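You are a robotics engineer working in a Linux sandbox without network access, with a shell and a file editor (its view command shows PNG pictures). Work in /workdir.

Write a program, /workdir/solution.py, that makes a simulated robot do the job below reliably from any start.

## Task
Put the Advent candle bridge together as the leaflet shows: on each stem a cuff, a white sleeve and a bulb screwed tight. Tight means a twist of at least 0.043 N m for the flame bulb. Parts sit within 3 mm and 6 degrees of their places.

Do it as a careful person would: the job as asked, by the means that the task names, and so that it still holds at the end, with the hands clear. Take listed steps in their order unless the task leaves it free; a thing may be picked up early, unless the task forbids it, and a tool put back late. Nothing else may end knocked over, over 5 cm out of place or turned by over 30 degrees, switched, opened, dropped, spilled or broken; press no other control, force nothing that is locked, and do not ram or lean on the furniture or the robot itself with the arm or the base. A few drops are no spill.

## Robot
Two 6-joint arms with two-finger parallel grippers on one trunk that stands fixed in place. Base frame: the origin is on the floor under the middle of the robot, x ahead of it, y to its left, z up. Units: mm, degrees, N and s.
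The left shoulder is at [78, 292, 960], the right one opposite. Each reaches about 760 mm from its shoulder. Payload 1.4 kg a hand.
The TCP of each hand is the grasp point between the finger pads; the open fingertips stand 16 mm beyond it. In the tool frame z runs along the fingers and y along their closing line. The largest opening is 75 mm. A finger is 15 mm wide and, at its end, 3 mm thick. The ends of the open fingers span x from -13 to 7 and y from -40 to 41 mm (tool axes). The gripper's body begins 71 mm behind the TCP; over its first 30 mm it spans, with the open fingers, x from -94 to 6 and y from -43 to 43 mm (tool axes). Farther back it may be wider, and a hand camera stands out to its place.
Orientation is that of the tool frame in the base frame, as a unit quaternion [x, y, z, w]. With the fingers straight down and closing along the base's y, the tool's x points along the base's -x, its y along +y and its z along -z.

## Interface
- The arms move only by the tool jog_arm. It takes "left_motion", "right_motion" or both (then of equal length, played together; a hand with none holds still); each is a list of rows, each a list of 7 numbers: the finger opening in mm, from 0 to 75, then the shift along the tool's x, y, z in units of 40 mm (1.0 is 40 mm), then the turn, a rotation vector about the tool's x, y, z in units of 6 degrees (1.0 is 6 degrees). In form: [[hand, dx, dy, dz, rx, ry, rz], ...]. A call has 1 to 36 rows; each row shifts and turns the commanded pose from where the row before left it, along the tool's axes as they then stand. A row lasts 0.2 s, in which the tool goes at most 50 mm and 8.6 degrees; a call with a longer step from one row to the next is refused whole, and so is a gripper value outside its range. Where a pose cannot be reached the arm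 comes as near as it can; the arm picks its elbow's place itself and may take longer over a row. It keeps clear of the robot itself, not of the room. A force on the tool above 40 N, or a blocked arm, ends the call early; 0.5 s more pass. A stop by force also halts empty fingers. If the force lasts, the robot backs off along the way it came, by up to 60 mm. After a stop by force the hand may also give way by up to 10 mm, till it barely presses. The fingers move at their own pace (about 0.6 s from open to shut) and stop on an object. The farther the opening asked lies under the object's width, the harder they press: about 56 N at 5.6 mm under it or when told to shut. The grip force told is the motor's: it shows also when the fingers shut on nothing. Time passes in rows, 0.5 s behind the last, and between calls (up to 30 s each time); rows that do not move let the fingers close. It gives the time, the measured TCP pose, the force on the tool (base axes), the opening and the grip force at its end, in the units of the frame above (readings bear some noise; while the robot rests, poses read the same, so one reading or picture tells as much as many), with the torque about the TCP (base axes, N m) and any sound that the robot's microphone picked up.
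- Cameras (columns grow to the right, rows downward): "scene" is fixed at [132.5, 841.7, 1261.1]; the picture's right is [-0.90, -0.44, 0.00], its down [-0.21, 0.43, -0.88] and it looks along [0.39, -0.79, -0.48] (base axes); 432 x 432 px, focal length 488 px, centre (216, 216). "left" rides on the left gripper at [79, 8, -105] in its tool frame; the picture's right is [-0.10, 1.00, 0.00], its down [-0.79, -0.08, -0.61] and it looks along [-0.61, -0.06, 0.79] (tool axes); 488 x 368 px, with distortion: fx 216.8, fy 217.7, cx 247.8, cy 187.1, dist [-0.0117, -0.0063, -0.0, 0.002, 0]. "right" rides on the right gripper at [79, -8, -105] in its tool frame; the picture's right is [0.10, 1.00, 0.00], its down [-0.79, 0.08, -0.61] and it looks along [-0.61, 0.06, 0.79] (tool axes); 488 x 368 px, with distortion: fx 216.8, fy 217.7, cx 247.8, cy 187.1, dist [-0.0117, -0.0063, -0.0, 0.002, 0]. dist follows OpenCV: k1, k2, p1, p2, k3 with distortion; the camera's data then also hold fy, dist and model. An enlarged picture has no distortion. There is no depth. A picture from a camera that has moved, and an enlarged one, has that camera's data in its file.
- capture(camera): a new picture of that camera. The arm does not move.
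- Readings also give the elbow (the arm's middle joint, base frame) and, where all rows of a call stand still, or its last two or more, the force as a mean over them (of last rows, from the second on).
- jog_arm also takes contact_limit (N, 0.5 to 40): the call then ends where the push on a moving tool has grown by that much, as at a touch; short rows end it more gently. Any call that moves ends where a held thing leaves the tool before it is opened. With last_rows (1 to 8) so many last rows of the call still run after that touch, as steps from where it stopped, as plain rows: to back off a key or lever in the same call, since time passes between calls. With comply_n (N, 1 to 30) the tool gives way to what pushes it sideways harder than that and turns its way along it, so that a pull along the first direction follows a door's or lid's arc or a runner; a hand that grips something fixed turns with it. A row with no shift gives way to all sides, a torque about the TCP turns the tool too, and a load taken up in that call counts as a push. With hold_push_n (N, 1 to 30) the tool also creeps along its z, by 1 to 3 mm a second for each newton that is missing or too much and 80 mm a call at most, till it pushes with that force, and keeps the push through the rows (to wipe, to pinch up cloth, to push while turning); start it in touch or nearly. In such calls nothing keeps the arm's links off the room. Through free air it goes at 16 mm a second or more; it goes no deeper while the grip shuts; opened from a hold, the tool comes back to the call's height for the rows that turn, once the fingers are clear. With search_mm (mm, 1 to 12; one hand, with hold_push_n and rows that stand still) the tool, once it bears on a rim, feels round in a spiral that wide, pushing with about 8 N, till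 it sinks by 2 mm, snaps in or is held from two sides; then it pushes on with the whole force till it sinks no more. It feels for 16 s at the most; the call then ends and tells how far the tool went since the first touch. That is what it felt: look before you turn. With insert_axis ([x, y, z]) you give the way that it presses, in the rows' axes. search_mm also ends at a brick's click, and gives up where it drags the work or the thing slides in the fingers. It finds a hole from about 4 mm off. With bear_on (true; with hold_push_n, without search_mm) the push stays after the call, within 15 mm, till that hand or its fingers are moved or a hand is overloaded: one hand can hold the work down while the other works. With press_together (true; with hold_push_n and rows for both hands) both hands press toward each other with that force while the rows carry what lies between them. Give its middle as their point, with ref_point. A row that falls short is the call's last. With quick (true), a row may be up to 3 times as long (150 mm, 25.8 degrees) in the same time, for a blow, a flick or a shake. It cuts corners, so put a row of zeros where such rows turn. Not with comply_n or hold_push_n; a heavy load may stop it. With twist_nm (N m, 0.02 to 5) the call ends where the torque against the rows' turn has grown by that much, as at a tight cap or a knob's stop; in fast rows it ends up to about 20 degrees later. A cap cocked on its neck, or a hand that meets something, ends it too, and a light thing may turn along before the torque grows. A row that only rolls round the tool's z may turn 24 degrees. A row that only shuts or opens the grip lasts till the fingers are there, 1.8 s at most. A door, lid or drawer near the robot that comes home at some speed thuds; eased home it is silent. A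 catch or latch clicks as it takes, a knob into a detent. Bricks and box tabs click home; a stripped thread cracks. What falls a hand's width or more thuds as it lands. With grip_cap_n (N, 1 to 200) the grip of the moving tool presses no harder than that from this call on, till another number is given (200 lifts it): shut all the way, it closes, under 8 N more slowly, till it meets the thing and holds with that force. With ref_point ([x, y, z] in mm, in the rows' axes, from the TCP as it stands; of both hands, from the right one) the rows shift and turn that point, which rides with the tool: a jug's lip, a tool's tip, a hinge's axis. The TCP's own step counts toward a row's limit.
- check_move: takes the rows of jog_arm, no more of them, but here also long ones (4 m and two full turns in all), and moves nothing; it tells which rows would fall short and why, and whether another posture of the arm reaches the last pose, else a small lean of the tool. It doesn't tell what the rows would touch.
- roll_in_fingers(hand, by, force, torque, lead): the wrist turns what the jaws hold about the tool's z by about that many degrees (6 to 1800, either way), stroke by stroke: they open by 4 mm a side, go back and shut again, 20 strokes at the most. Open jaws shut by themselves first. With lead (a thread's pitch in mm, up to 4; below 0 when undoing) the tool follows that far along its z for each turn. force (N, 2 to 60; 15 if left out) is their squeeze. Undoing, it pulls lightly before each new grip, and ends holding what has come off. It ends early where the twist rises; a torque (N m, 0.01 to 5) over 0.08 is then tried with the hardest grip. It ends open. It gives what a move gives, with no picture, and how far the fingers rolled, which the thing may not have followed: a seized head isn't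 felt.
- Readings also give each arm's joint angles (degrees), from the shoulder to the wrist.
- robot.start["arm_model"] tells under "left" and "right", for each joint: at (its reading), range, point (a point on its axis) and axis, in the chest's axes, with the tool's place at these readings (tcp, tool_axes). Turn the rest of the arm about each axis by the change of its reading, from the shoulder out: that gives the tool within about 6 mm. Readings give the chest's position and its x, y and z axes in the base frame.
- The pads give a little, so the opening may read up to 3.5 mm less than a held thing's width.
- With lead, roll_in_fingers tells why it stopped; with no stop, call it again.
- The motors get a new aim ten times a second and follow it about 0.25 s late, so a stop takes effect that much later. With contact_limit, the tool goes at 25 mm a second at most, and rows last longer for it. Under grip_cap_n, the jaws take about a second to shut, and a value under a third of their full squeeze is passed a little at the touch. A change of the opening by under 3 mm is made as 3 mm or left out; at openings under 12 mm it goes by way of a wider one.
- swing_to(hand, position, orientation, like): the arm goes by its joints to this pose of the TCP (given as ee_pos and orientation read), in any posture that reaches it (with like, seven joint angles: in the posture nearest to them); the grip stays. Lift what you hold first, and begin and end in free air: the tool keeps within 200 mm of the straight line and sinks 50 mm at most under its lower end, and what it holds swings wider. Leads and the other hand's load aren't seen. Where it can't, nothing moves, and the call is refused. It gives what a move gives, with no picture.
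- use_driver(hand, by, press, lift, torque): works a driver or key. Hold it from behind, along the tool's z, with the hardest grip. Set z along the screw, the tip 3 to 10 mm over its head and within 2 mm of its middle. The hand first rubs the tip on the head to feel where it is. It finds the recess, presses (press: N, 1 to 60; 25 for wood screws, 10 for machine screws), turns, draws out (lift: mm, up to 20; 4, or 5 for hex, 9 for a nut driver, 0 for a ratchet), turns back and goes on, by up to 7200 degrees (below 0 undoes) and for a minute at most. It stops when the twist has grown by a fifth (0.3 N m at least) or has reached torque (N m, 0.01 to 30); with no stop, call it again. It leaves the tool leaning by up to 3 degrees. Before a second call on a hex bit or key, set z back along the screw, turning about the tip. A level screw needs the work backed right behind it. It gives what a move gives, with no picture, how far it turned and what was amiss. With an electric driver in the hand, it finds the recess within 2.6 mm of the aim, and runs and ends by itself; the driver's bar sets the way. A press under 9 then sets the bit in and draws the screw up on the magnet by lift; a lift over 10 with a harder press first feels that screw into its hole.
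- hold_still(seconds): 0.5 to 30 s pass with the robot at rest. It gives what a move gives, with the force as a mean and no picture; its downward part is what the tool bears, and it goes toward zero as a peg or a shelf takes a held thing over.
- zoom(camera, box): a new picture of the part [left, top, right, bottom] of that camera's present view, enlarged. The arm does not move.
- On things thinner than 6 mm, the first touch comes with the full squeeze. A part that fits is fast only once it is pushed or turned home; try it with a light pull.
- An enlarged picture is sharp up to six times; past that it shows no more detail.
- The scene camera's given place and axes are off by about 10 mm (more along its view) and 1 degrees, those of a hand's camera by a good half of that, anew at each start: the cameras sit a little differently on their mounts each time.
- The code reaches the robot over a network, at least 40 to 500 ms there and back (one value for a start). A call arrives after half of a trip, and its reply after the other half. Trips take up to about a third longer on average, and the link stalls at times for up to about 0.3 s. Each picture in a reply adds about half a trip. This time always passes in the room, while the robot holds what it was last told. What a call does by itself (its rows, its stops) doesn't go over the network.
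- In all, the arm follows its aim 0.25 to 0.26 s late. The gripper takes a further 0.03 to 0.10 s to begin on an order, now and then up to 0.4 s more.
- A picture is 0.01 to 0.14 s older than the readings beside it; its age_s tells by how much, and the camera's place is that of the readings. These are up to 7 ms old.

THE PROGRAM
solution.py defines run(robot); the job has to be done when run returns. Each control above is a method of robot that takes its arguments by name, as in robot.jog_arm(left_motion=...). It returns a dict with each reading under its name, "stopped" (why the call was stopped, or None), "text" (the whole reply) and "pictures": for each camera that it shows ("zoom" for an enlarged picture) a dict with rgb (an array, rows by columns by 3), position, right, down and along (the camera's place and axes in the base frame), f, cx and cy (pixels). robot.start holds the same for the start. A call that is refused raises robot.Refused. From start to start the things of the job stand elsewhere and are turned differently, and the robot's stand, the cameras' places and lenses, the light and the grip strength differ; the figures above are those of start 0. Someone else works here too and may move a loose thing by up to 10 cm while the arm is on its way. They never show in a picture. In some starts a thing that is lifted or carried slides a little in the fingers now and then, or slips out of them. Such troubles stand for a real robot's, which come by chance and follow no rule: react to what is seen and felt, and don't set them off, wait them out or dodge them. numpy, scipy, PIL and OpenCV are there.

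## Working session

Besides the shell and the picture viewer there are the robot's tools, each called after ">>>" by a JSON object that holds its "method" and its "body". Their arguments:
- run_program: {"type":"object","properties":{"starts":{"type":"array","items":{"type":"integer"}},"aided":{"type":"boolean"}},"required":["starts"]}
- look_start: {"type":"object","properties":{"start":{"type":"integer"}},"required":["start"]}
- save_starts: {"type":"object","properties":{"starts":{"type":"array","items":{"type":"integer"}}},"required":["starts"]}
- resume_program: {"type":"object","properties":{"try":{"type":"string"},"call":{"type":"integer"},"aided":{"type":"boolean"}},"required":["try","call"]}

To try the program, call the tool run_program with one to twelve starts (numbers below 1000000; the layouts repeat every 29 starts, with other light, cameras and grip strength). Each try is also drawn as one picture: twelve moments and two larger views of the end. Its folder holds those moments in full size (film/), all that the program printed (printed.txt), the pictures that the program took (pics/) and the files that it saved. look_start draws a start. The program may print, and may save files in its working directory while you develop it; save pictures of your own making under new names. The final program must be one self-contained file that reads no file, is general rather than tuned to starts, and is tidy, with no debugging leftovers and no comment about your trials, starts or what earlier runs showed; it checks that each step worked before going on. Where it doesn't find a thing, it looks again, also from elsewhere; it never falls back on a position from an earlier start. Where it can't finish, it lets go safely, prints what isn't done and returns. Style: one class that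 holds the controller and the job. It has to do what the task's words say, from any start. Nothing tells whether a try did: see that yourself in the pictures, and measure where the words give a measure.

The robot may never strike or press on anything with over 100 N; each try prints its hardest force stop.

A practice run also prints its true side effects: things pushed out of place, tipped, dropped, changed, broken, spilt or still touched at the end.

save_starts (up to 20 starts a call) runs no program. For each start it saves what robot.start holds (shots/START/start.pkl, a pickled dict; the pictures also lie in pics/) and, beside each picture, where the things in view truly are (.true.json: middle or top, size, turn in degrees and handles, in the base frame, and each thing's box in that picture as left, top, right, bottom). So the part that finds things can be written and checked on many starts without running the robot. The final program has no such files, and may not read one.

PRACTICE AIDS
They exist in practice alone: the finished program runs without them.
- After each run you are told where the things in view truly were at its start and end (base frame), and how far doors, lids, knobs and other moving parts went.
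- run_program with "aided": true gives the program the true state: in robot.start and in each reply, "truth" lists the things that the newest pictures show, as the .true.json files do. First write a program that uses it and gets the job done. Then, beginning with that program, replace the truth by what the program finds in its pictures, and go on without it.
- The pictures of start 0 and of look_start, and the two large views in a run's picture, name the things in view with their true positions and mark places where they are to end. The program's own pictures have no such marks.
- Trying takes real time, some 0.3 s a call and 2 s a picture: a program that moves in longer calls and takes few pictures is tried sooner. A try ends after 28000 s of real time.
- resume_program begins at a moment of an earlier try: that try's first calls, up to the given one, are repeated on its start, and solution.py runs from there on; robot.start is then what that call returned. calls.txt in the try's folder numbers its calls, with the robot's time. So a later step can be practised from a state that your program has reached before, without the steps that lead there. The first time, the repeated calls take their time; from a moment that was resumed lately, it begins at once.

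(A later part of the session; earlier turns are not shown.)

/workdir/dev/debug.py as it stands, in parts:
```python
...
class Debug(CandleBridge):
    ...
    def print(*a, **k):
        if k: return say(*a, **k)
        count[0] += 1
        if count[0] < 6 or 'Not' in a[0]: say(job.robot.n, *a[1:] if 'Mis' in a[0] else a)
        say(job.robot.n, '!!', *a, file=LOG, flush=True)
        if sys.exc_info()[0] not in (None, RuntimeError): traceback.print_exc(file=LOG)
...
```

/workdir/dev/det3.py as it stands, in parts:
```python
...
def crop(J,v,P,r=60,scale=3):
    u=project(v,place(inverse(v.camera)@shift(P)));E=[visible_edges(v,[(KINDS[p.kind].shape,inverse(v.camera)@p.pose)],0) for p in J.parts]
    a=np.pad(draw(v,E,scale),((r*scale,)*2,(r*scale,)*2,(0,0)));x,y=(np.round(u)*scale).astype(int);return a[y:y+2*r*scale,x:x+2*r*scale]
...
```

>>> {"method": "run_program", "body": {"starts": [1000,1001,1002,1003,1004,1005,1006,1007,1008,1009,1010,1011], "aided": false}}

```text
start 1000: the program ran to its end; ended at 2135 s after 891 calls; force stops 0; side effects: none; picture: runs/031_start1000/film.png
truly, at the start (base frame, mm): stepped candle base middle [468.0, 47.0, 817.0], turned 103.0 degrees; candle cuff middle [520.0, 444.0, 755.0], turned -98.0 degrees; candle sleeve middle [601.0, 423.0, 783.0], turned 26.0 degrees; candle cuff middle [315.0, 385.0, 751.0], turned 180.0 degrees; candle sleeve middle [427.0, 378.0, 783.0], turned -126.0 degrees; candle cuff middle [321.0, 298.0, 751.0], turned -22.0 degrees; candle sleeve middle [427.0, 280.0, 783.0], turned 34.0 degrees; candle cuff middle [599.0, -282.0, 754.0], turned 26.0 degrees; candle sleeve middle [492.0, -322.0, 783.0], turned -147.0 degrees; candle cuff middle [396.0, -272.0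, 755.0], turned -115.0 degrees; candle sleeve middle [505.0, -259.0, 783.0], turned -167.0 degrees; flame bulb middle [378.0, 335.0, 755.0], turned -143.0 degrees; flame bulb middle [373.0, 485.0, 747.0], turned 25.0 degrees; flame bulb middle [523.0, 371.0, 755.0], turned 48.0 degrees; flame bulb middle [587.0, -337.0, 755.0], turned -158.0 degrees; flame bulb middle [323.0, -138.0, 748.0], turned 88.0 degrees
truly, at the end (base frame, mm): stepped candle base middle [473.0, 46.0, 817.0], turned 104.0 degrees; candle cuff middle [473.0, 46.0, 817.0], turned -7.0 degrees; candle sleeve middle [473.0, 46.0, 859.0], turned -38.0 degrees; candle cuff middle [487.0, -14.0, 797.0], turned 11.0 degrees; candle sleeve middle [444.0, 167.0, 819.0], turned -179.0 degrees; candle cuff middle [444.0, 167.0, 777.0], turned 60.0 degrees; candle sleeve middle [459.0, 107.0, 839.0], turned 28.0 degrees; candle cuff middle [458.0, 106.0, 797.0], turned 13.0 degrees; candle sleeve middle [502.0, -74.0, 819.0], turned -114.0 degrees; candle cuff middle [502.0, -74.0, 777.0], turned -89.0 degrees; candle sleeve middle [488.0, -14.0, 839.0], turned -167.0 degrees; flame bulb middle [502.0, -74.0, 872.0], turned -121.0 degrees; flame bulb middle [444.0, 167.0, 872.0], turned 100.0 degrees; flame bulb middle [458.0, 107.0, 892.0], turned -79.0 degrees; flame bulb middle [473.0, 46.0, 912.0], turned -116.0 degrees; flame bulb middle [487.0, -14.0, 892.0], turned -134.0 degrees
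Mishap: stopped in row 4 (right hand): the held thing left the tool; the commanded pose is now the measured one

start 1001: the program ran to its end; ended at 1979 s after 893 calls; force stops 0; side effects: none; picture: runs/031_start1001/film.png
truly, at the start (base frame, mm): stepped candle base middle [523.0, -166.0, 817.0], turned 19.0 degrees; candle cuff middle [419.0, 101.0, 753.0], turned 57.0 degrees; candle sleeve middle [338.0, 240.0, 751.0], turned -101.0 degrees; candle cuff middle [664.0, 303.0, 753.0], turned -108.0 degrees; candle sleeve middle [584.0, 162.0, 783.0], turned -9.0 degrees; candle cuff middle [465.0, 165.0, 755.0], turned -77.0 degrees; candle sleeve middle [617.0, 101.0, 783.0], turned -7.0 degrees; candle cuff middle [399.0, -345.0, 753.0], turned -35.0 degrees; candle sleeve middle [370.0, -481.0, 775.0], turned 95.0 degrees; candle cuff middle [499.0, -521.0, 755.0], turned 61.0 degrees; candle sleeve middle [558.0, -490.0, 783.0], turned -173.0 degrees; flame bulb middle [469.0, 307.0, 755.0], turned 130.0 degrees; flame bulb middle [428.0, 278.0, 755.0], turned -146.0 degrees; flame bulb middle [427.0, 220.0, 755.0], turned 180.0 degrees; flame bulb middle [482.0, -435.0, 755.0], turned -158.0 degrees; flame bulb middle [441.0, -374.0, 755.0], turned 164.0 degrees
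truly, at the end (base frame, mm): stepped candle base middle [387.0, -108.0, 817.0], turned 89.0 degrees; candle cuff middle [386.0, -232.0, 777.0], turned 140.0 degrees; candle sleeve middle [386.0, -169.0, 839.0], turned -97.0 degrees; candle cuff middle [388.0, -46.0, 797.0], turned -145.0 degrees; candle sleeve middle [388.0, -45.0, 839.0], turned -47.0 degrees; candle cuff middle [389.0, 16.0, 777.0], turned -62.0 degrees; candle sleeve middle [387.0, -107.0, 859.0], turned -17.0 degrees; candle cuff middle [386.0, -170.0, 797.0], turned -116.0 degrees; candle sleeve middle [386.0, -231.0, 819.0], turned 103.0 degrees; candle cuff middle [388.0, -108.0, 817.0], turned -66.0 degrees; candle sleeve middle [389.0, 16.0, 819.0], turned -93.0 degrees; flame bulb middle [387.0, -108.0, 912.0], turned -107.0 degrees; flame bulb middle [387.0, -170.0, 892.0], turned -139.0 degrees; flame bulb middle [386.0, -232.0, 872.0], turned -146.0 degrees; flame bulb middle [388.0, -46.0, 892.0], turned -113.0 degrees; flame bulb middle [389.0, 16.0, 872.0], turned -120.0 degrees
Mishap: the gold cuff could not be lined up

start 1002: the program ran to its end; ended at 2294 s after 934 calls; force stops 0; side effects: none; picture: runs/031_start1002/film.png
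truly, at the start (base frame, mm): stepped candle base middle [434.0, 42.0, 817.0], turned 175.0 degrees; candle cuff middle [317.0, 418.0, 755.0], turned -94.0 degrees; candle sleeve middle [436.0, 258.0, 783.0], turned -158.0 degrees; candle cuff middle [328.0, 363.0, 755.0], turned 171.0 degrees; candle sleeve middle [529.0, 379.0, 783.0], turned 12.0 degrees; candle cuff middle [470.0, 312.0, 755.0], turned 29.0 degrees; candle sleeve middle [573.0, 244.0, 775.0], turned -140.0 degrees; candle cuff middle [436.0, -347.0, 752.0], turned 163.0 degrees; candle sleeve middle [533.0, -222.0, 783.0], turned 77.0 degrees; candle cuff middle [340.0, -313.0, 755.0], turned 39.0 degrees; candle sleeve middle [476.0, -152.0, 783.0], turned -165.0 degrees; flame bulb middle [516.0, 426.0, 755.0], turned 169.0 degrees; flame bulb middle [289.0, 479.0, 748.0], turned 33.0 degrees; flame bulb middle [451.0, 382.0, 755.0], turned 116.0 degrees; flame bulb middle [381.0, -144.0, 755.0], turned 36.0 degrees; flame bulb middle [436.0, -234.0, 755.0], turned 101.0 degrees
truly, at the end (base frame, mm): stepped candle base middle [409.0, 60.0, 817.0], turned -133.0 degrees; candle cuff middle [410.0, 60.0, 817.0], turned -134.0 degrees; candle sleeve middle [494.0, 151.0, 819.0], turned -171.0 degrees; candle cuff middle [451.0, 106.0, 797.0], turned 155.0 degrees; candle sleeve middle [409.0, 60.0, 859.0], turned -74.0 degrees; candle cuff middle [493.0, 151.0, 777.0], turned -3.0 degrees; candle sleeve middle [451.0, 106.0, 839.0], turned -127.0 degrees; candle cuff middle [367.0, 15.0, 797.0], turned -99.0 degrees; candle sleeve middle [367.0, 15.0, 839.0], turned 103.0 degrees; candle cuff middle [325.0, -31.0, 777.0], turned 32.0 degrees; candle sleeve middle [325.0, -31.0,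 819.0], turned -159.0 degrees; flame bulb middle [367.0, 15.0, 892.0], turned -178.0 degrees; flame bulb middle [325.0, -31.0, 872.0], turned 116.0 degrees; flame bulb middle [409.0, 60.0, 912.0], turned 121.0 degrees; flame bulb middle [493.0, 152.0, 872.0], turned -21.0 degrees; flame bulb middle [451.0, 106.0, 892.0], turned -163.0 degrees
Mishap: the fingers missed the green cuff
Mishap: no green cuff is in sight and within reach
Mishap: the bulb is not in its socket
Mishap: the bulb is not on its stem

start 1003: the program ran to its end; ended at 1763 s after 840 calls; force stops 0; side effects: none; picture: runs/031_start1003/film.png
truly, at the start (base frame, mm): stepped candle base middle [486.0, -16.0, 817.0], turned -68.0 degrees; candle cuff middle [597.0, 314.0, 755.0], turned -81.0 degrees; candle sleeve middle [522.0, 409.0, 783.0], turned 131.0 degrees; candle cuff middle [371.0, 371.0, 755.0], turned 61.0 degrees; candle sleeve middle [604.0, 366.0, 783.0], turned 68.0 degrees; candle cuff middle [317.0, 279.0, 751.0], turned 93.0 degrees; candle sleeve middle [567.0, 412.0, 783.0], turned 13.0 degrees; candle cuff middle [574.0, -344.0, 755.0], turned 13.0 degrees; candle sleeve middle [499.0, -282.0, 783.0], turned -143.0 degrees; candle cuff middle [469.0, -429.0, 755.0], turned -100.0 degrees; candle sleeve middle [403.0, -316.0, 783.0], turned -103.0 degrees; flame bulb middle [370.0, 260.0, 755.0], turned 65.0 degrees; flame bulb middle [414.0, 186.0, 747.0], turned 51.0 degrees; flame bulb middle [510.0, 257.0, 755.0], turned -68.0 degrees; flame bulb middle [583.0, -395.0, 755.0], turned 162.0 degrees; flame bulb middle [312.0, -425.0, 747.0], turned -142.0 degrees
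truly, at the end (base frame, mm): stepped candle base middle [390.0, -32.0, 817.0], turned -68.0 degrees; candle cuff middle [390.0, -32.0, 817.0], turned -164.0 degrees; candle sleeve middle [367.0, 26.0, 839.0], turned 104.0 degrees; candle cuff middle [367.0, 25.0, 797.0], turned 34.0 degrees; candle sleeve middle [390.0, -32.0, 859.0], turned 1.0 degrees; candle cuff middle [344.0, 83.0, 777.0], turned 161.0 degrees; candle sleeve middle [413.0, -89.0, 839.0], turned -39.0 degrees; candle cuff middle [413.0, -90.0, 797.0], turned 70.0 degrees; candle sleeve middle [436.0, -147.0, 819.0], turned -119.0 degrees; candle cuff middle [436.0, -147.0, 777.0], turned -141.0 degrees; candle sleeve middle [344.0, 83.0, 819.0], turned -73.0 degrees; flame bulb middle [390.0, -32.0, 912.0], turned -120.0 degrees; flame bulb middle [413.0, -89.0, 892.0], turned -105.0 degrees; flame bulb middle [436.0, -147.0, 872.0], turned -150.0 degrees; flame bulb middle [344.0, 83.0, 872.0], turned -49.0 degrees; flame bulb middle [367.0, 26.0, 892.0], turned -100.0 degrees

start 1004: the program ran to its end; ended at 1734 s after 861 calls; force stops 0; side effects: none; picture: runs/031_start1004/film.png
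truly, at the start (base frame, mm): stepped candle base middle [527.0, 71.0, 817.0], turned 39.0 degrees; candle cuff middle [426.0, 389.0, 755.0], turned 55.0 degrees; candle sleeve middle [367.0, 409.0, 775.0], turned 180.0 degrees; candle cuff middle [570.0, 365.0, 755.0], turned 124.0 degrees; candle sleeve middle [585.0, 448.0, 783.0], turned 49.0 degrees; candle cuff middle [533.0, 476.0, 752.0], turned 1.0 degrees; candle sleeve middle [670.0, 476.0, 775.0], turned 126.0 degrees; candle cuff middle [486.0, -173.0, 755.0], turned 12.0 degrees; candle sleeve middle [672.0, -323.0, 775.0], turned 40.0 degrees; candle cuff middle [373.0, -372.0, 753.0], turned 49.0 degrees; candle sleeve middle [560.0, -312.0, 783.0], turned 95.0 degrees; flame bulb middle [498.0, 236.0, 748.0], turned -96.0 degrees; flame bulb middle [723.0, 318.0, 748.0], turned -34.0 degrees; flame bulb middle [686.0, 288.0, 749.0], turned -79.0 degrees; flame bulb middle [545.0, -398.0, 750.0], turned -163.0 degrees; flame bulb middle [499.0, -353.0, 755.0], turned -163.0 degrees
truly, at the end (base frame, mm): stepped candle base middle [416.0, 11.0, 817.0], turned 79.0 degrees; candle cuff middle [440.0, 133.0, 777.0], turned 49.0 degrees; candle sleeve middle [440.0, 133.0, 819.0], turned -144.0 degrees; candle cuff middle [428.0, 72.0, 797.0], turned 33.0 degrees; candle sleeve middle [405.0, -50.0, 839.0], turned 12.0 degrees; candle cuff middle [417.0, 11.0, 817.0], turned -89.0 degrees; candle sleeve middle [417.0, 11.0, 859.0], turned 160.0 degrees; candle cuff middle [405.0, -50.0, 797.0], turned 80.0 degrees; candle sleeve middle [428.0, 72.0, 839.0], turned 126.0 degrees; candle cuff middle [393.0, -111.0, 777.0], turned -27.0 degrees; candle sleeve middle [393.0, -111.0, 819.0],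 turned 145.0 degrees; flame bulb middle [428.0, 72.0, 892.0], turned 164.0 degrees; flame bulb middle [416.0, 11.0, 912.0], turned -174.0 degrees; flame bulb middle [404.0, -50.0, 892.0], turned 170.0 degrees; flame bulb middle [440.0, 133.0, 872.0], turned -83.0 degrees; flame bulb middle [392.0, -111.0, 872.0], turned -42.0 degrees

start 1005: the program ran to its end; ended at 1778 s after 832 calls; force stops 0; side effects: none; picture: runs/031_start1005/film.png
truly, at the start (base frame, mm): stepped candle base middle [528.0, 82.0, 817.0], turned -67.0 degrees; candle cuff middle [405.0, 454.0, 755.0], turned 101.0 degrees; candle sleeve middle [501.0, 420.0, 783.0], turned -118.0 degrees; candle cuff middle [340.0, 299.0, 752.0], turned 152.0 degrees; candle sleeve middle [572.0, 257.0, 751.0], turned 2.0 degrees; candle cuff middle [614.0, 427.0, 752.0], turned -105.0 degrees; candle sleeve middle [536.0, 255.0, 751.0], turned -179.0 degrees; candle cuff middle [326.0, -298.0, 755.0], turned 67.0 degrees; candle sleeve middle [626.0, -246.0, 751.0], turned 85.0 degrees; candle cuff middle [435.0, -316.0, 755.0], turned 177.0 degrees; candle sleeve middle [542.0, -297.0, 783.0], turned -56.0 degrees; flame bulb middle [342.0, 484.0, 755.0], turned -168.0 degrees; flame bulb middle [528.0, 501.0, 755.0], turned -19.0 degrees; flame bulb middle [475.0, 286.0, 747.0], turned -53.0 degrees; flame bulb middle [322.0, -105.0, 755.0], turned 51.0 degrees; flame bulb middle [477.0, -142.0, 755.0], turned -178.0 degrees
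truly, at the end (base frame, mm): stepped candle base middle [401.0, 84.0, 817.0], turned -77.0 degrees; candle cuff middle [374.0, 205.0, 777.0], turned 74.0 degrees; candle sleeve middle [374.0, 205.0, 819.0], turned -163.0 degrees; candle cuff middle [387.0, 145.0, 797.0], turned 159.0 degrees; candle sleeve middle [401.0, 84.0, 859.0], turned -112.0 degrees; candle cuff middle [401.0, 85.0, 817.0], turned -94.0 degrees; candle sleeve middle [416.0, 24.0, 839.0], turned 143.0 degrees; candle cuff middle [415.0, 24.0, 797.0], turned 103.0 degrees; candle sleeve middle [388.0, 145.0, 839.0], turned -57.0 degrees; candle cuff middle [430.0, -36.0, 777.0], turned -170.0 degrees; candle sleeve middle [429.0, -36.0, 819.0], turned -36.0 degrees; flame bulb middle [429.0, -36.0, 872.0], turned -136.0 degrees; flame bulb middle [401.0, 84.0, 912.0], turned -117.0 degrees; flame bulb middle [415.0, 24.0, 892.0], turned -139.0 degrees; flame bulb middle [374.0, 205.0, 872.0], turned -109.0 degrees; flame bulb middle [387.0, 145.0, 892.0], turned -113.0 degrees

start 1006: the program ran to its end; ended at 1829 s after 865 calls; force stops 0; side effects: none; picture: runs/031_start1006/film.png
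truly, at the start (base frame, mm): stepped candle base middle [486.0, 34.0, 817.0], turned -170.0 degrees; candle cuff middle [623.0, 410.0, 751.0], turned -56.0 degrees; candle sleeve middle [389.0, 388.0, 783.0], turned 38.0 degrees; candle cuff middle [524.0, 395.0, 755.0], turned -72.0 degrees; candle sleeve middle [507.0, 192.0, 775.0], turned 34.0 degrees; candle cuff middle [333.0, 231.0, 755.0], turned 112.0 degrees; candle sleeve middle [580.0, 311.0, 783.0], turned 132.0 degrees; candle cuff middle [394.0, -216.0, 755.0], turned 125.0 degrees; candle sleeve middle [517.0, -235.0, 783.0], turned 144.0 degrees; candle cuff middle [337.0, -278.0, 752.0], turned -120.0 degrees; candle sleeve middle [556.0, -447.0, 751.0], turned 11.0 degrees; flame bulb middle [589.0, 182.0, 748.0], turned -125.0 degrees; flame bulb middle [340.0, 386.0, 755.0], turned 11.0 degrees; flame bulb middle [362.0, 439.0, 748.0], turned 112.0 degrees; flame bulb middle [407.0, -405.0, 755.0], turned 107.0 degrees; flame bulb middle [586.0, -365.0, 755.0], turned 179.0 degrees
truly, at the end (base frame, mm): stepped candle base middle [427.0, 15.0, 817.0], turned 106.0 degrees; candle cuff middle [392.0, 134.0, 777.0], turned -41.0 degrees; candle sleeve middle [392.0, 135.0, 819.0], turned 17.0 degrees; candle cuff middle [410.0, 75.0, 797.0], turned -96.0 degrees; candle sleeve middle [410.0, 75.0, 839.0], turned 16.0 degrees; candle cuff middle [428.0, 15.0, 817.0], turned 87.0 degrees; candle sleeve middle [445.0, -44.0, 839.0], turned 121.0 degrees; candle cuff middle [445.0, -44.0, 797.0], turned 127.0 degrees; candle sleeve middle [463.0, -104.0, 819.0], turned 137.0 degrees; candle cuff middle [463.0, -103.0, 777.0], turned 144.0 degrees; candle sleeve middle [428.0, 15.0, 859.0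], turned 76.0 degrees; flame bulb middle [427.0, 15.0, 912.0], turned -145.0 degrees; flame bulb middle [392.0, 134.0, 872.0], turned -115.0 degrees; flame bulb middle [462.0, -103.0, 872.0], turned 149.0 degrees; flame bulb middle [445.0, -44.0, 892.0], turned -143.0 degrees; flame bulb middle [410.0, 75.0, 892.0], turned -106.0 degrees

start 1007: the program ran to its end; ended at 1922 s after 912 calls; force stops 0; side effects: none; picture: runs/031_start1007/film.png
truly, at the start (base frame, mm): stepped candle base middle [514.0, 32.0, 817.0], turned -158.0 degrees; candle cuff middle [578.0, 298.0, 755.0], turned -84.0 degrees; candle sleeve middle [453.0, 441.0, 783.0], turned 1.0 degrees; candle cuff middle [406.0, 414.0, 755.0], turned 177.0 degrees; candle sleeve middle [375.0, 203.0, 751.0], turned 179.0 degrees; candle cuff middle [559.0, 406.0, 755.0], turned -1.0 degrees; candle sleeve middle [422.0, 301.0, 783.0], turned 23.0 degrees; candle cuff middle [426.0, -200.0, 755.0], turned 29.0 degrees; candle sleeve middle [448.0, -309.0, 783.0], turned 138.0 degrees; candle sleeve middle [637.0, -277.0, 783.0], turned 143.0 degrees; flame bulb middle [642.0, 399.0, 755.0], turned -158.0 degrees; flame bulb middle [680.0, 481.0, 748.0], turned 50.0 degrees; flame bulb middle [603.0, 213.0, 748.0], turned -110.0 degrees; flame bulb middle [556.0, -276.0, 755.0], turned -116.0 degrees; flame bulb middle [428.0, -362.0, 755.0], turned 110.0 degrees; first candle board middle [525.0, 353.0, 752.0], turned -87.0 degrees
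truly, at the end (base frame, mm): stepped candle base middle [449.0, 26.0, 817.0], turned -111.0 degrees; candle cuff middle [493.0, 142.0, 777.0], turned -96.0 degrees; candle sleeve middle [428.0, -32.0, 839.0], turned -70.0 degrees; candle cuff middle [472.0, 84.0, 797.0], turned 49.0 degrees; candle sleeve middle [471.0, 84.0, 839.0], turned 21.0 degrees; candle cuff middle [450.0, 26.0, 817.0], turned -56.0 degrees; candle sleeve middle [493.0, 142.0, 819.0], turned -9.0 degrees; candle cuff middle [428.0, -32.0, 797.0], turned 112.0 degrees; candle sleeve middle [406.0, -90.0, 819.0], turned -165.0 degrees; candle cuff middle [406.0, -89.0, 777.0], turned 1.0 degrees; candle sleeve middle [449.0, 26.0, 859.0], turned -170.0 degrees; flame bulb middle [471.0, 84.0, 892.0], turned -113.0 degrees; flame bulb middle [427.0, -32.0, 892.0], turned -52.0 degrees; flame bulb middle [449.0, 26.0, 912.0], turned -68.0 degrees; flame bulb middle [493.0, 142.0, 872.0], turned -130.0 degrees; flame bulb middle [406.0, -90.0, 872.0], turned -49.0 degrees

start 1008: the program ran to its end; ended at 1959 s after 961 calls; force stops 0; side effects: none; picture: runs/031_start1008/film.png
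truly, at the start (base frame, mm): stepped candle base middle [482.0, 97.0, 817.0], turned -137.0 degrees; candle cuff middle [352.0, 447.0, 755.0], turned 76.0 degrees; candle sleeve middle [462.0, 402.0, 783.0], turned -137.0 degrees; candle cuff middle [518.0, 296.0, 752.0], turned -167.0 degrees; candle sleeve middle [499.0, 431.0, 783.0], turned -47.0 degrees; candle cuff middle [333.0, 310.0, 747.0], turned -142.0 degrees; candle sleeve middle [646.0, 515.0, 751.0], turned 114.0 degrees; candle cuff middle [330.0, -97.0, 753.0], turned 49.0 degrees; candle sleeve middle [429.0, -183.0, 783.0], turned -45.0 degrees; candle cuff middle [556.0, -292.0, 755.0], turned 148.0 degrees; candle sleeve middle [600.0, -183.0, 783.0], turned 149.0 degrees; flame bulb middle [594.0, 307.0, 748.0], turned -127.0 degrees; flame bulb middle [551.0, 407.0, 755.0], turned 97.0 degrees; flame bulb middle [393.0, 512.0, 747.0], turned 86.0 degrees; flame bulb middle [428.0, -308.0, 748.0], turned -123.0 degrees; flame bulb middle [638.0, -137.0, 748.0], turned 31.0 degrees
truly, at the end (base frame, mm): stepped candle base middle [409.0, 96.0, 817.0], turned -118.0 degrees; candle cuff middle [467.0, 205.0, 777.0], turned 13.0 degrees; candle sleeve middle [467.0, 205.0, 819.0], turned -173.0 degrees; candle cuff middle [439.0, 151.0, 797.0], turned -155.0 degrees; candle sleeve middle [380.0, 41.0, 839.0], turned -70.0 degrees; candle cuff middle [409.0, 96.0, 817.0], turned 66.0 degrees; candle sleeve middle [438.0, 150.0, 839.0], turned -139.0 degrees; candle cuff middle [381.0, 41.0, 797.0], turned -128.0 degrees; candle sleeve middle [351.0, -14.0, 819.0], turned 17.0 degrees; candle cuff middle [352.0, -14.0, 777.0], turned -89.0 degrees; candle sleeve middle [409.0, 96.0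, 859.0], turned -144.0 degrees; flame bulb middle [409.0, 96.0, 912.0], turned -120.0 degrees; flame bulb middle [467.0, 205.0, 872.0], turned 149.0 degrees; flame bulb middle [352.0, -14.0, 872.0], turned 8.0 degrees; flame bulb middle [380.0, 41.0, 892.0], turned 145.0 degrees; flame bulb middle [438.0, 150.0, 892.0], turned 166.0 degrees
Mishap: the bulb could not be lined up

start 1009: the program ran to its end; ended at 1725 s after 854 calls; force stops 0; side effects: none; picture: runs/031_start1009/film.png
truly, at the start (base frame, mm): stepped candle base middle [531.0, -15.0, 817.0], turned 94.0 degrees; candle cuff middle [544.0, 404.0, 755.0], turned -38.0 degrees; candle sleeve middle [582.0, 322.0, 783.0], turned -48.0 degrees; candle cuff middle [608.0, 257.0, 752.0], turned 27.0 degrees; candle sleeve middle [420.0, 251.0, 783.0], turned -111.0 degrees; candle cuff middle [400.0, 190.0, 752.0], turned -9.0 degrees; candle sleeve middle [509.0, 345.0, 783.0], turned 66.0 degrees; candle cuff middle [362.0, -244.0, 755.0], turned 34.0 degrees; candle sleeve middle [356.0, -309.0, 783.0], turned -175.0 degrees; candle cuff middle [516.0, -418.0, 755.0], turned -114.0 degrees; candle sleeve middle [596.0, -326.0, 783.0], turned -30.0 degrees; flame bulb middle [505.0, 297.0, 755.0], turned 134.0 degrees; flame bulb middle [342.0, 266.0, 755.0], turned -76.0 degrees; flame bulb middle [354.0, 221.0, 755.0], turned 10.0 degrees; flame bulb middle [615.0, -236.0, 755.0], turned 75.0 degrees; flame bulb middle [431.0, -265.0, 755.0], turned 111.0 degrees
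truly, at the end (base frame, mm): stepped candle base middle [415.0, -38.0, 817.0], turned 122.0 degrees; candle cuff middle [415.0, -38.0, 817.0], turned -144.0 degrees; candle sleeve middle [415.0, -38.0, 859.0], turned -100.0 degrees; candle cuff middle [382.0, 14.0, 797.0], turned -81.0 degrees; candle sleeve middle [349.0, 66.0, 819.0], turned -35.0 degrees; candle cuff middle [349.0, 66.0, 777.0], turned -7.0 degrees; candle sleeve middle [382.0, 14.0, 839.0], turned 8.0 degrees; candle cuff middle [449.0, -91.0, 797.0], turned 1.0 degrees; candle sleeve middle [482.0, -143.0, 819.0], turned -111.0 degrees; candle cuff middle [482.0, -143.0, 777.0], turned 3.0 degrees; candle sleeve middle [448.0, -90.0, 839.0], turned -15.0 degrees; flame bulb middle [382.0, 14.0, 892.0], turned 118.0 degrees; flame bulb middle [482.0, -143.0, 872.0], turned -151.0 degrees; flame bulb middle [348.0, 66.0, 872.0], turned 129.0 degrees; flame bulb middle [415.0, -38.0, 912.0], turned -127.0 degrees; flame bulb middle [448.0, -91.0, 892.0], turned -130.0 degrees

start 1010: the program ran to its end; ended at 1870 s after 916 calls; force stops 0; side effects: none; picture: runs/031_start1010/film.png
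truly, at the start (base frame, mm): stepped candle base middle [410.0, 104.0, 817.0], turned 151.0 degrees; candle cuff middle [273.0, 467.0, 753.0], turned -94.0 degrees; candle sleeve middle [382.0, 402.0, 783.0], turned -130.0 degrees; candle cuff middle [320.0, 364.0, 755.0], turned -89.0 degrees; candle sleeve middle [550.0, 434.0, 783.0], turned -12.0 degrees; candle cuff middle [295.0, 295.0, 755.0], turned 34.0 degrees; candle sleeve middle [571.0, 302.0, 775.0], turned 26.0 degrees; candle cuff middle [352.0, -163.0, 755.0], turned -146.0 degrees; candle sleeve middle [502.0, -314.0, 783.0], turned 8.0 degrees; candle cuff middle [281.0, -296.0, 755.0], turned 21.0 degrees; candle sleeve middle [357.0, -418.0, 751.0], turned -4.0 degrees; flame bulb middle [467.0, 446.0, 755.0], turned 77.0 degrees; flame bulb middle [513.0, 497.0, 749.0], turned 166.0 degrees; flame bulb middle [418.0, 245.0, 748.0], turned -83.0 degrees; flame bulb middle [337.0, -272.0, 755.0], turned 119.0 degrees; flame bulb middle [315.0, -221.0, 755.0], turned -125.0 degrees
truly, at the end (base frame, mm): stepped candle base middle [391.0, 3.0, 817.0], turned 121.0 degrees; candle cuff middle [328.0, 109.0, 777.0], turned 7.0 degrees; candle sleeve middle [328.0, 109.0, 819.0], turned -137.0 degrees; candle cuff middle [423.0, -50.0, 797.0], turned -83.0 degrees; candle sleeve middle [359.0, 56.0, 839.0], turned -100.0 degrees; candle cuff middle [392.0, 3.0, 817.0], turned 176.0 degrees; candle sleeve middle [423.0, -50.0, 839.0], turned -41.0 degrees; candle cuff middle [360.0, 56.0, 797.0], turned -173.0 degrees; candle sleeve middle [455.0, -103.0, 819.0], turned 22.0 degrees; candle cuff middle [456.0, -103.0, 777.0], turned -57.0 degrees; candle sleeve middle [392.0, 3.0, 859.0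], turned 44.0 degrees; flame bulb middle [359.0, 56.0, 892.0], turned -99.0 degrees; flame bulb middle [455.0, -103.0, 872.0], turned -175.0 degrees; flame bulb middle [423.0, -50.0, 892.0], turned -45.0 degrees; flame bulb middle [391.0, 3.0, 912.0], turned -135.0 degrees; flame bulb middle [327.0, 109.0, 872.0], turned -55.0 degrees
Mishap: the fingers missed the gold cuff
Mishap: no gold cuff is in sight and within reach

start 1011: the program ran to its end; ended at 1945 s after 834 calls; force stops 0; side effects: none; picture: runs/031_start1011/film.png
truly, at the start (base frame, mm): stepped candle base middle [517.0, 45.0, 817.0], turned -55.0 degrees; candle cuff middle [622.0, 352.0, 752.0], turned 20.0 degrees; candle sleeve middle [599.0, 477.0, 775.0], turned -38.0 degrees; candle cuff middle [542.0, 265.0, 755.0], turned -78.0 degrees; candle sleeve middle [365.0, 242.0, 775.0], turned 159.0 degrees; candle cuff middle [375.0, 291.0, 755.0], turned -90.0 degrees; candle sleeve middle [481.0, 478.0, 775.0], turned -178.0 degrees; candle cuff middle [331.0, -333.0, 755.0], turned -104.0 degrees; candle sleeve middle [453.0, -164.0, 783.0], turned 50.0 degrees; candle cuff middle [422.0, -372.0, 753.0], turned 157.0 degrees; candle sleeve middle [656.0, -302.0, 751.0], turned 90.0 degrees; flame bulb middle [415.0, 440.0, 755.0], turned -126.0 degrees; flame bulb middle [393.0, 363.0, 755.0], turned -81.0 degrees; flame bulb middle [397.0, 332.0, 755.0], turned -33.0 degrees; flame bulb middle [495.0, -299.0, 755.0], turned 128.0 degrees; flame bulb middle [517.0, -177.0, 755.0], turned 173.0 degrees
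truly, at the end (base frame, mm): stepped candle base middle [424.0, 20.0, 817.0], turned -114.0 degrees; candle cuff middle [476.0, 133.0, 777.0], turned -43.0 degrees; candle sleeve middle [425.0, 21.0, 859.0], turned -100.0 degrees; candle cuff middle [450.0, 77.0, 797.0], turned -177.0 degrees; candle sleeve middle [450.0, 77.0, 839.0], turned 85.0 degrees; candle cuff middle [424.0, 20.0, 817.0], turned 171.0 degrees; candle sleeve middle [476.0, 133.0, 819.0], turned 149.0 degrees; candle cuff middle [399.0, -36.0, 797.0], turned -41.0 degrees; candle sleeve middle [374.0, -93.0, 819.0], turned 44.0 degrees; candle cuff middle [374.0, -93.0, 777.0], turned -133.0 degrees; candle sleeve middle [399.0, -36.0, 839.0], turned -146.0 degrees; flame bulb middle [475.0, 133.0, 872.0], turned 171.0 degrees; flame bulb middle [450.0, 77.0, 892.0], turned -124.0 degrees; flame bulb middle [373.0, -93.0, 872.0], turned -151.0 degrees; flame bulb middle [424.0, 20.0, 912.0], turned -143.0 degrees; flame bulb middle [399.0, -36.0, 892.0], turned -135.0 degrees
```

```bash
cd /workdir; ls runs/031_start1002 runs/031_start1002/film; head -c 1500 runs/031_start1002/calls.txt; echo; for s in $(seq 1000 1011); do echo $s $(grep -c -i -E "thud|crack" runs/031_start$s/calls.txt) $(cat runs/031_start$s/printed.txt | tr '\n' '|'); done
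```

```text
runs/031_start1002:
calls.txt
film
film.png
pics
printed.txt
solution.py

runs/031_start1002/film:
00_0s.png
01_62s.png
02_115s.png
03_212s.png
04_334s.png
05_521s.png
06_810s.png
07_1004s.png
08_1251s.png
09_1543s.png
10_1902s.png
11_2294s.png
1 0.9 s swing_to
2 2.1 s swing_to
3 10.4 s jog_arm
4 13.9 s jog_arm
5 16.9 s jog_arm
6 18.0 s swing_to
7 18.5 s zoom
8 20.3 s jog_arm
9 20.7 s capture
10 25.5 s jog_arm
11 26.6 s swing_to
12 27.1 s capture
13 31.2 s jog_arm
14 32.4 s swing_to
15 32.8 s capture
16 39.5 s jog_arm
17 40.9 s swing_to
18 41.3 s capture
19 46.6 s jog_arm
20 47.8 s swing_to
21 48.2 s capture
22 53.0 s jog_arm
23 54.1 s swing_to
24 54.5 s capture
25 62.3 s jog_arm
26 63.4 s swing_to
27 63.8 s capture
28 68.7 s jog_arm
29 69.8 s swing_to
30 70.3 s capture
31 74.9 s jog_arm
32 83.0 s jog_arm
33 85.5 s jog_arm
34 86.6 s swing_to
35 87.1 s zoom
36 88.9 s jog_arm
37 89.4 s capture
38 94.2 s jog_arm
39 95.5 s swing_to
40 96.0 s capture
41 100.1 s jog_arm
42 101.2 s swing_to
43 101.7 s capture
44 108.4 s jog_arm
45 109.6 s swing_to
46 110.1 s capture
47 115.5 s jog_arm
48 116.8 s swing_to
49 117.3 s capture
50 122.2 s jog_arm
51 123.3 s swing_to
52 123.7 s capture
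53 131.5 s jog_arm
54 132.6 s swing_to
55 133.0 s capture
56 137.8 s jog_arm
57 138.9 s swing_to
58 139.4 s capture
59 168.3 s jog_arm
60 170.1 s jog_arm
61 171.2 s swing_to
62 171.7 s capture
63 173.8 s jog_arm
64 175.3 s jog_arm
65 177.2 s jog_arm
66 178.9 s jog_arm
67 181.9 s jog_arm
68 183.6 s jog_arm
69 185.4 s jog_arm
70 187.6 s jog_arm
71 189.3 s jog_arm
72 189.8 s capture
73 200.1 s jog_arm
74 201.2 s swing_to
75 201.8 s capture
76 202.5 s zoom
77 205.0 s jog_arm
78 206.3 s jog_arm
79 207.6 s jog_arm
80 208.9 s jog_arm
81 210.4 s jog_arm
8
1000 0 Mishap: stopped in row 4 (right hand): the held thing left the tool; the commanded pose is now the measured one|
1001 0 Mishap: the gold cuff could not be lined up|
1002 0 Mishap: the fingers missed the green cuff|Mishap: no green cuff is in sight and within reach|Mishap: the bulb is not in its socket|Mishap: the bulb is not on its stem|
1003 0
1004 0
1005 0
1006 0
1007 0
1008 0 Mishap: the bulb could not be lined up|
1009 0
1010 0 Mishap: the fingers missed the gold cuff|Mishap: no gold cuff is in sight and within reach|
1011 0
```

View /workdir/runs/031_start1002/film.png

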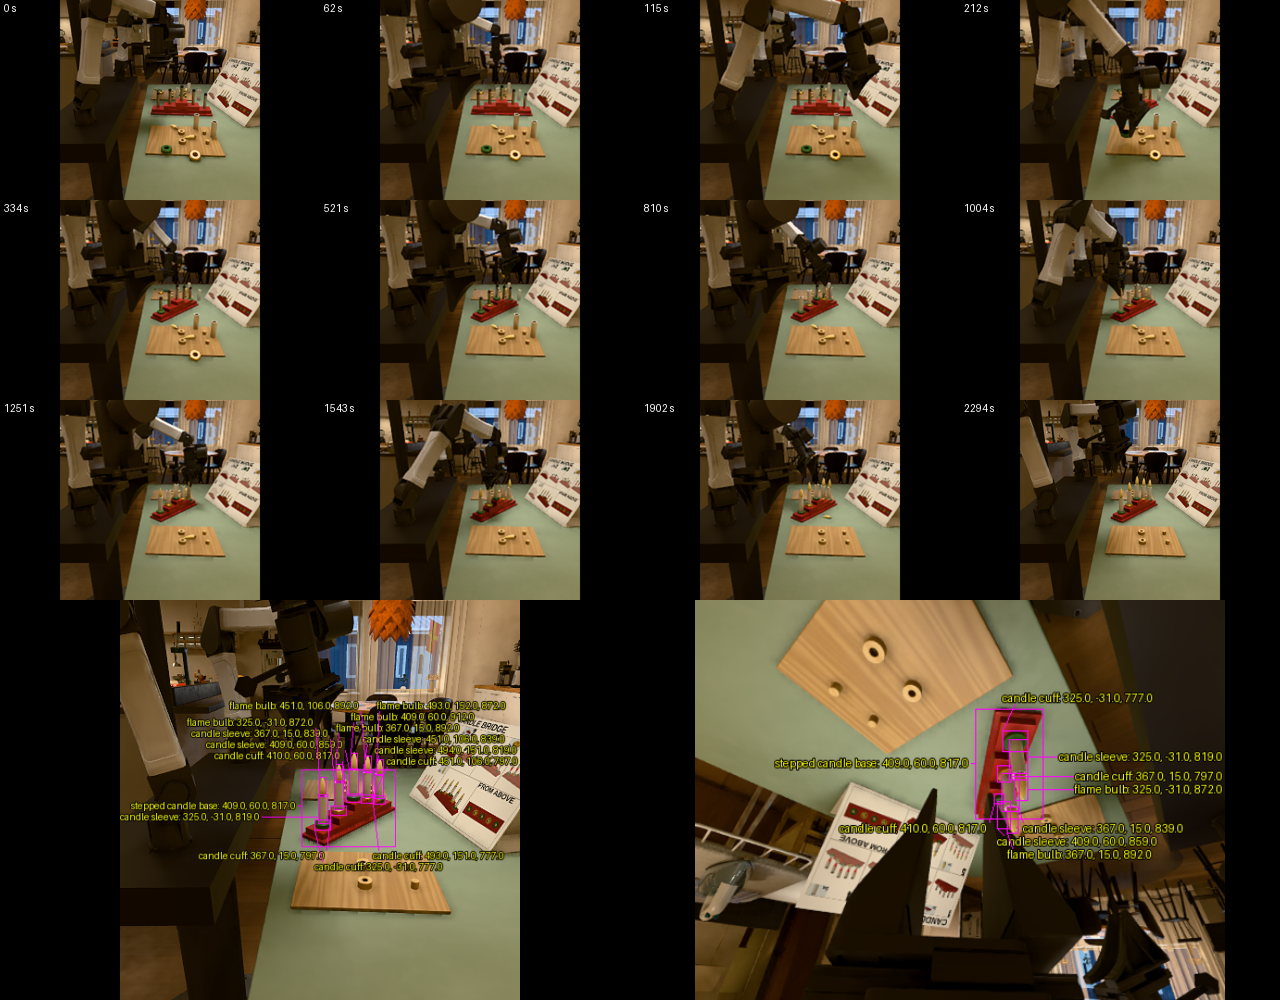

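```bash
cd /workdir && python - <<'E'
from PIL import Image, ImageDraw
import glob
tiles=[]
for s in range(1000,1012):
    f=sorted(glob.glob(f'runs/031_start{s}/film/11_*.png'))[0]
    im=Image.open(f).convert('RGB'); print(im.size,end=' ')
    w,h=im.size
    im=im.crop((int(w*.33),int(h*.28),w,int(h*.78))).resize((520,388),Image.LANCZOS)
    ImageDraw.Draw(im).text((4,4),str(s),fill=(255,255,0)); tiles.append(im)
M=Image.new('RGB',(520*3,388*4))
for k,t in enumerate(tiles): M.paste(t,(520*(k%3),388*(k//3)))
M.save('tmp/ends031.png')
im=Image.open('runs/031_start1002/film/10_1902s.png').convert('RGB'); w,h=im.size
im.crop((int(w*.33),int(h*.28),w,int(h*.85))).resize((870,740),Image.LANCZOS).save('tmp/drop1002.png')
E
```

```text
(640, 400) (640, 400) (640, 400) (640, 400) (640, 400) (640, 400) (640, 400) (640, 400) (640, 400) (640, 400) (640, 400) (640, 400) 
```

View /workdir/tmp/ends031.png

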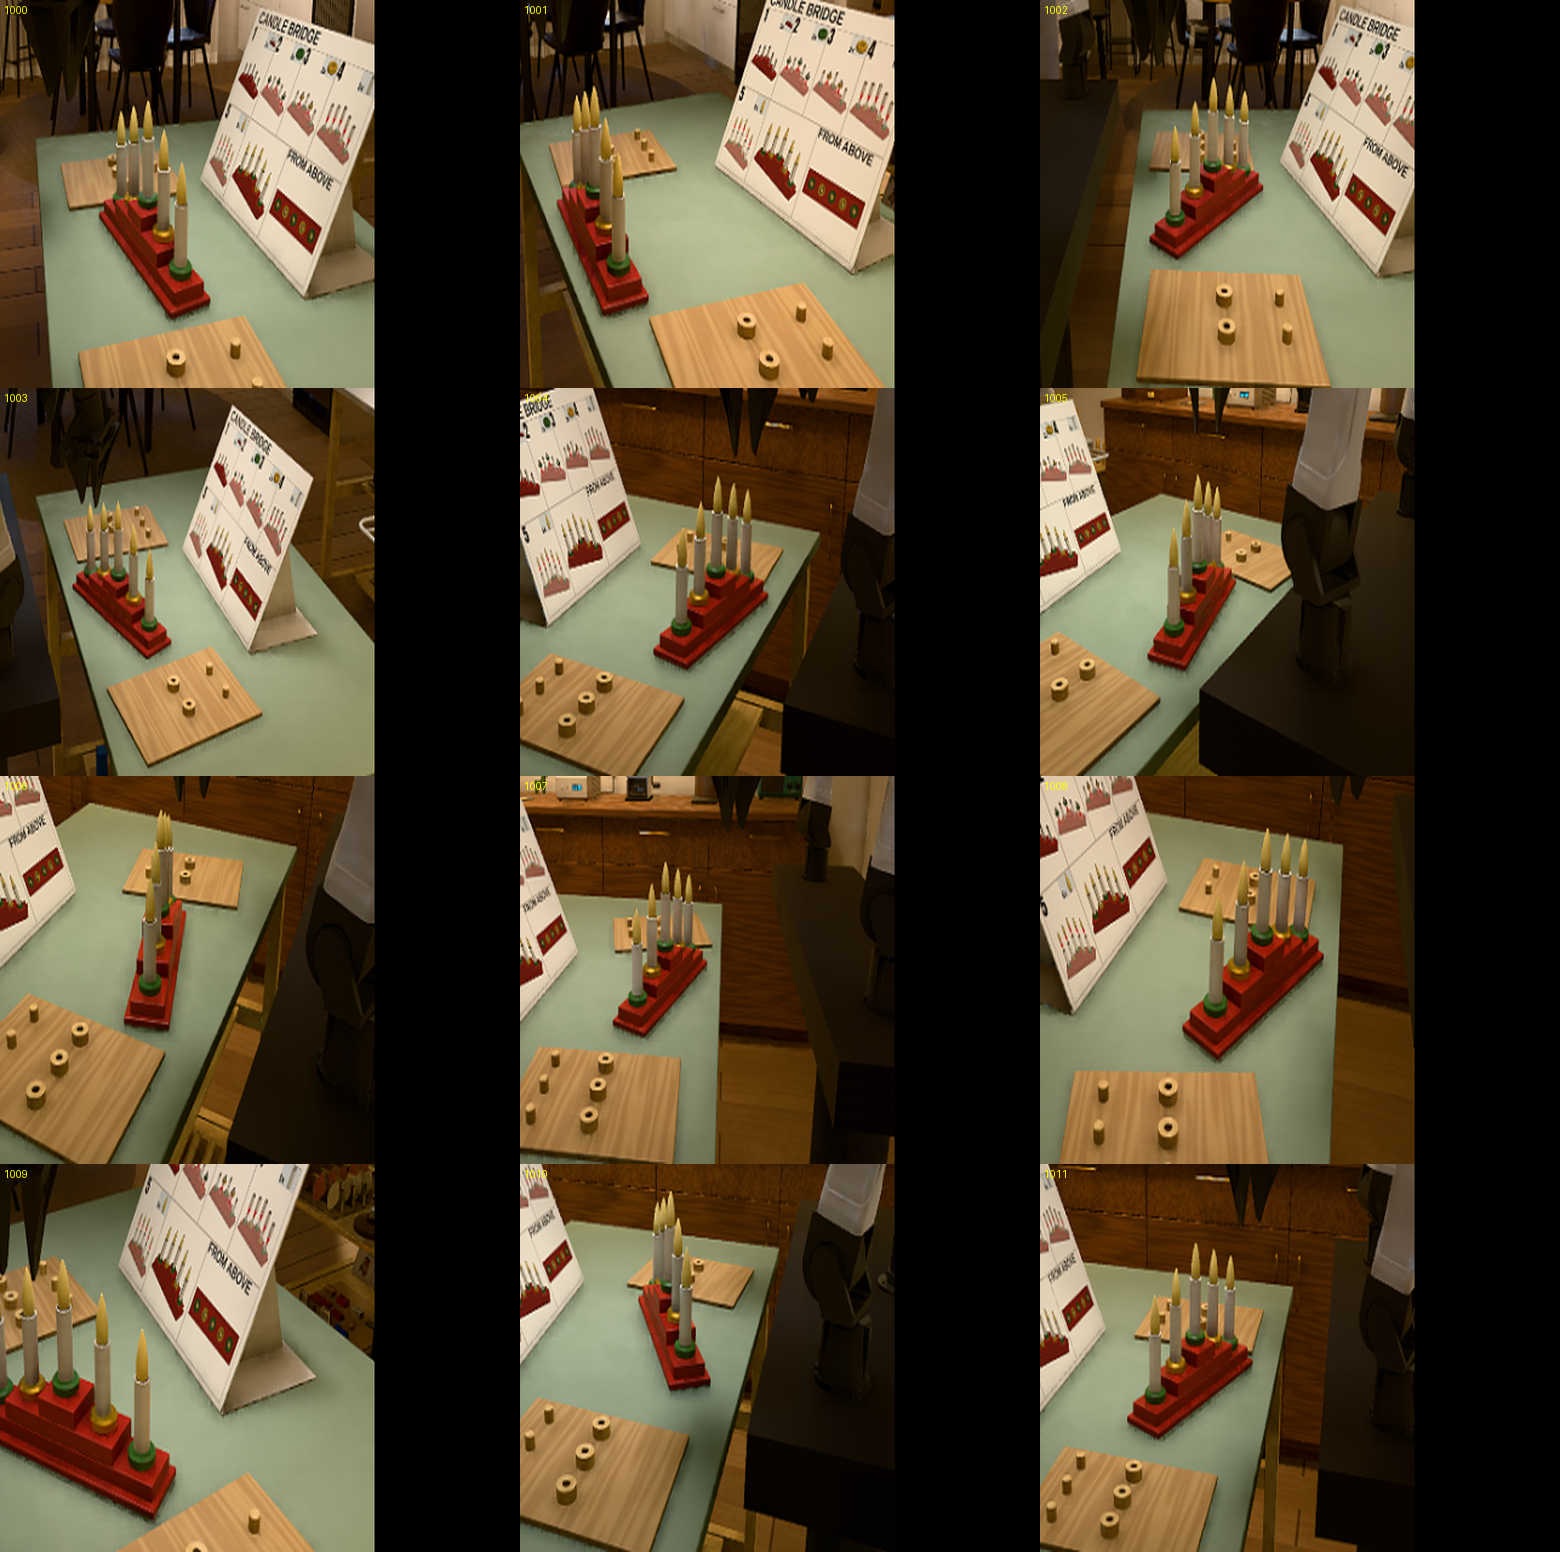

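View /workdir/tmp/drop1002.png

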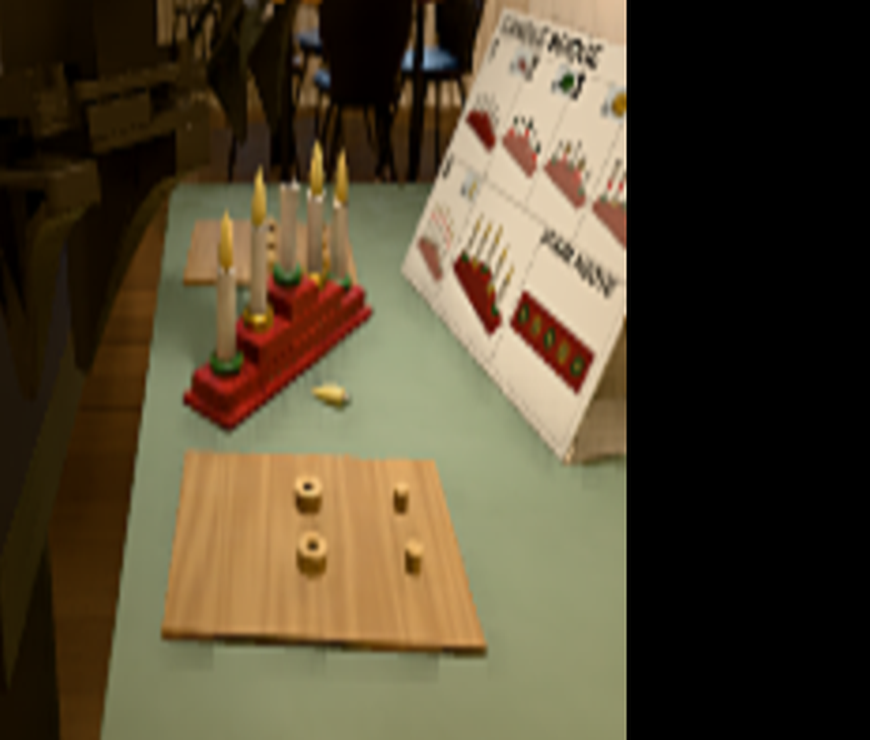

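```bash
cd /workdir && d=runs/031_start1002; ls $d/pics | wc -l; ls $d/pics | tail -5; python - <<'E'
import glob,re
d='runs/031_start1002'
calls=[l.split() for l in open(d+'/calls.txt')]
pics=sorted(glob.glob(d+'/pics/*.png'))
print(len(pics), sum(c[3] in('capture','zoom') for c in calls))
shots=[c for c in calls if c[3] in('capture','zoom')]
off=len(pics)-len(shots)
for c,p in zip(shots,pics[off:]):
    if 1700<float(c[1])<2000: print(c[0],c[1],c[3],p.split('/')[-1],end=' | ')
E
```

```text
414
933_right.png
940_left.json
940_left.png
998_left.json
998_left.png
207 204
751 1833.0 capture 814_left.png | 755 1849.7 capture 818_left.png | 756 1851.0 zoom 819_zoom.png | 763 1862.7 capture 826_left.png | 764 1864.1 zoom 827_zoom.png | 768 1876.3 capture 831_left.png | 769 1877.4 zoom 832_zoom.png | 771 1879.6 capture 834_left.png | 772 1880.6 zoom 835_zoom.png | 775 1888.2 capture 838_left.png | 776 1889.2 zoom 839_zoom.png | 780 1893.8 capture 843_left.png | 783 1903.7 capture 847_left.png | 786 1909.3 capture 850_left.png | 789 1919.9 capture 853_left.png | 797 1931.4 capture 861_left.png | 801 1944.6 capture 865_left.png | 804 1950.0 capture 868_left.png | 809 1959.6 capture 873_left.png | 815 1990.8 capture 879_right.png | 816 1991.8 zoom 880_zoom.png | 
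```

```bash
cd /workdir && python - <<'E'
from PIL import Image, ImageDraw
d='runs/031_start1002/pics/'
fs='819_zoom 827_zoom 831_left 832_zoom 834_left 835_zoom 838_left 839_zoom 843_left 847_left 850_left 853_left'.split()
M=Image.new('RGB',(400*4,302*3))
for k,f in enumerate(fs):
    im=Image.open(d+f+'.png').convert('RGB').resize((400,302),Image.LANCZOS); ImageDraw.Draw(im).text((4,4),f,fill=(255,255,0)); M.paste(im,(400*(k%4),302*(k//4)))
M.save('tmp/drop1002b.png')
E
sed -n 765,800p runs/031_start1002/calls.txt | tr '\n' ';'
```

```text
765 1872.6 s jog_arm;766 1874.6 s jog_arm;767 1875.8 s swing_to;768 1876.3 s capture;769 1877.4 s zoom;770 1879.1 s jog_arm;771 1879.6 s capture;772 1880.6 s zoom;773 1882.0 s jog_arm;774 1887.8 s jog_arm;775 1888.2 s capture;776 1889.2 s zoom;777 1890.6 s jog_arm;778 1891.9 s jog_arm;779 1893.4 s jog_arm;780 1893.8 s capture;781 1902.1 s jog_arm;782 1903.2 s swing_to;783 1903.7 s capture;784 1907.5 s jog_arm;785 1908.8 s swing_to;786 1909.3 s capture;787 1918.2 s jog_arm;788 1919.4 s swing_to;789 1919.9 s capture;790 1922.1 s jog_arm;791 1923.2 s jog_arm;792 1924.2 s jog_arm;793 1925.4 s jog_arm;794 1927.9 s jog_arm;795 1929.3 s jog_arm;796 1931.0 s jog_arm;797 1931.4 s capture;798 1940.2 s jog_arm;799 1942.8 s jog_arm;800 1944.0 s swing_to;
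```

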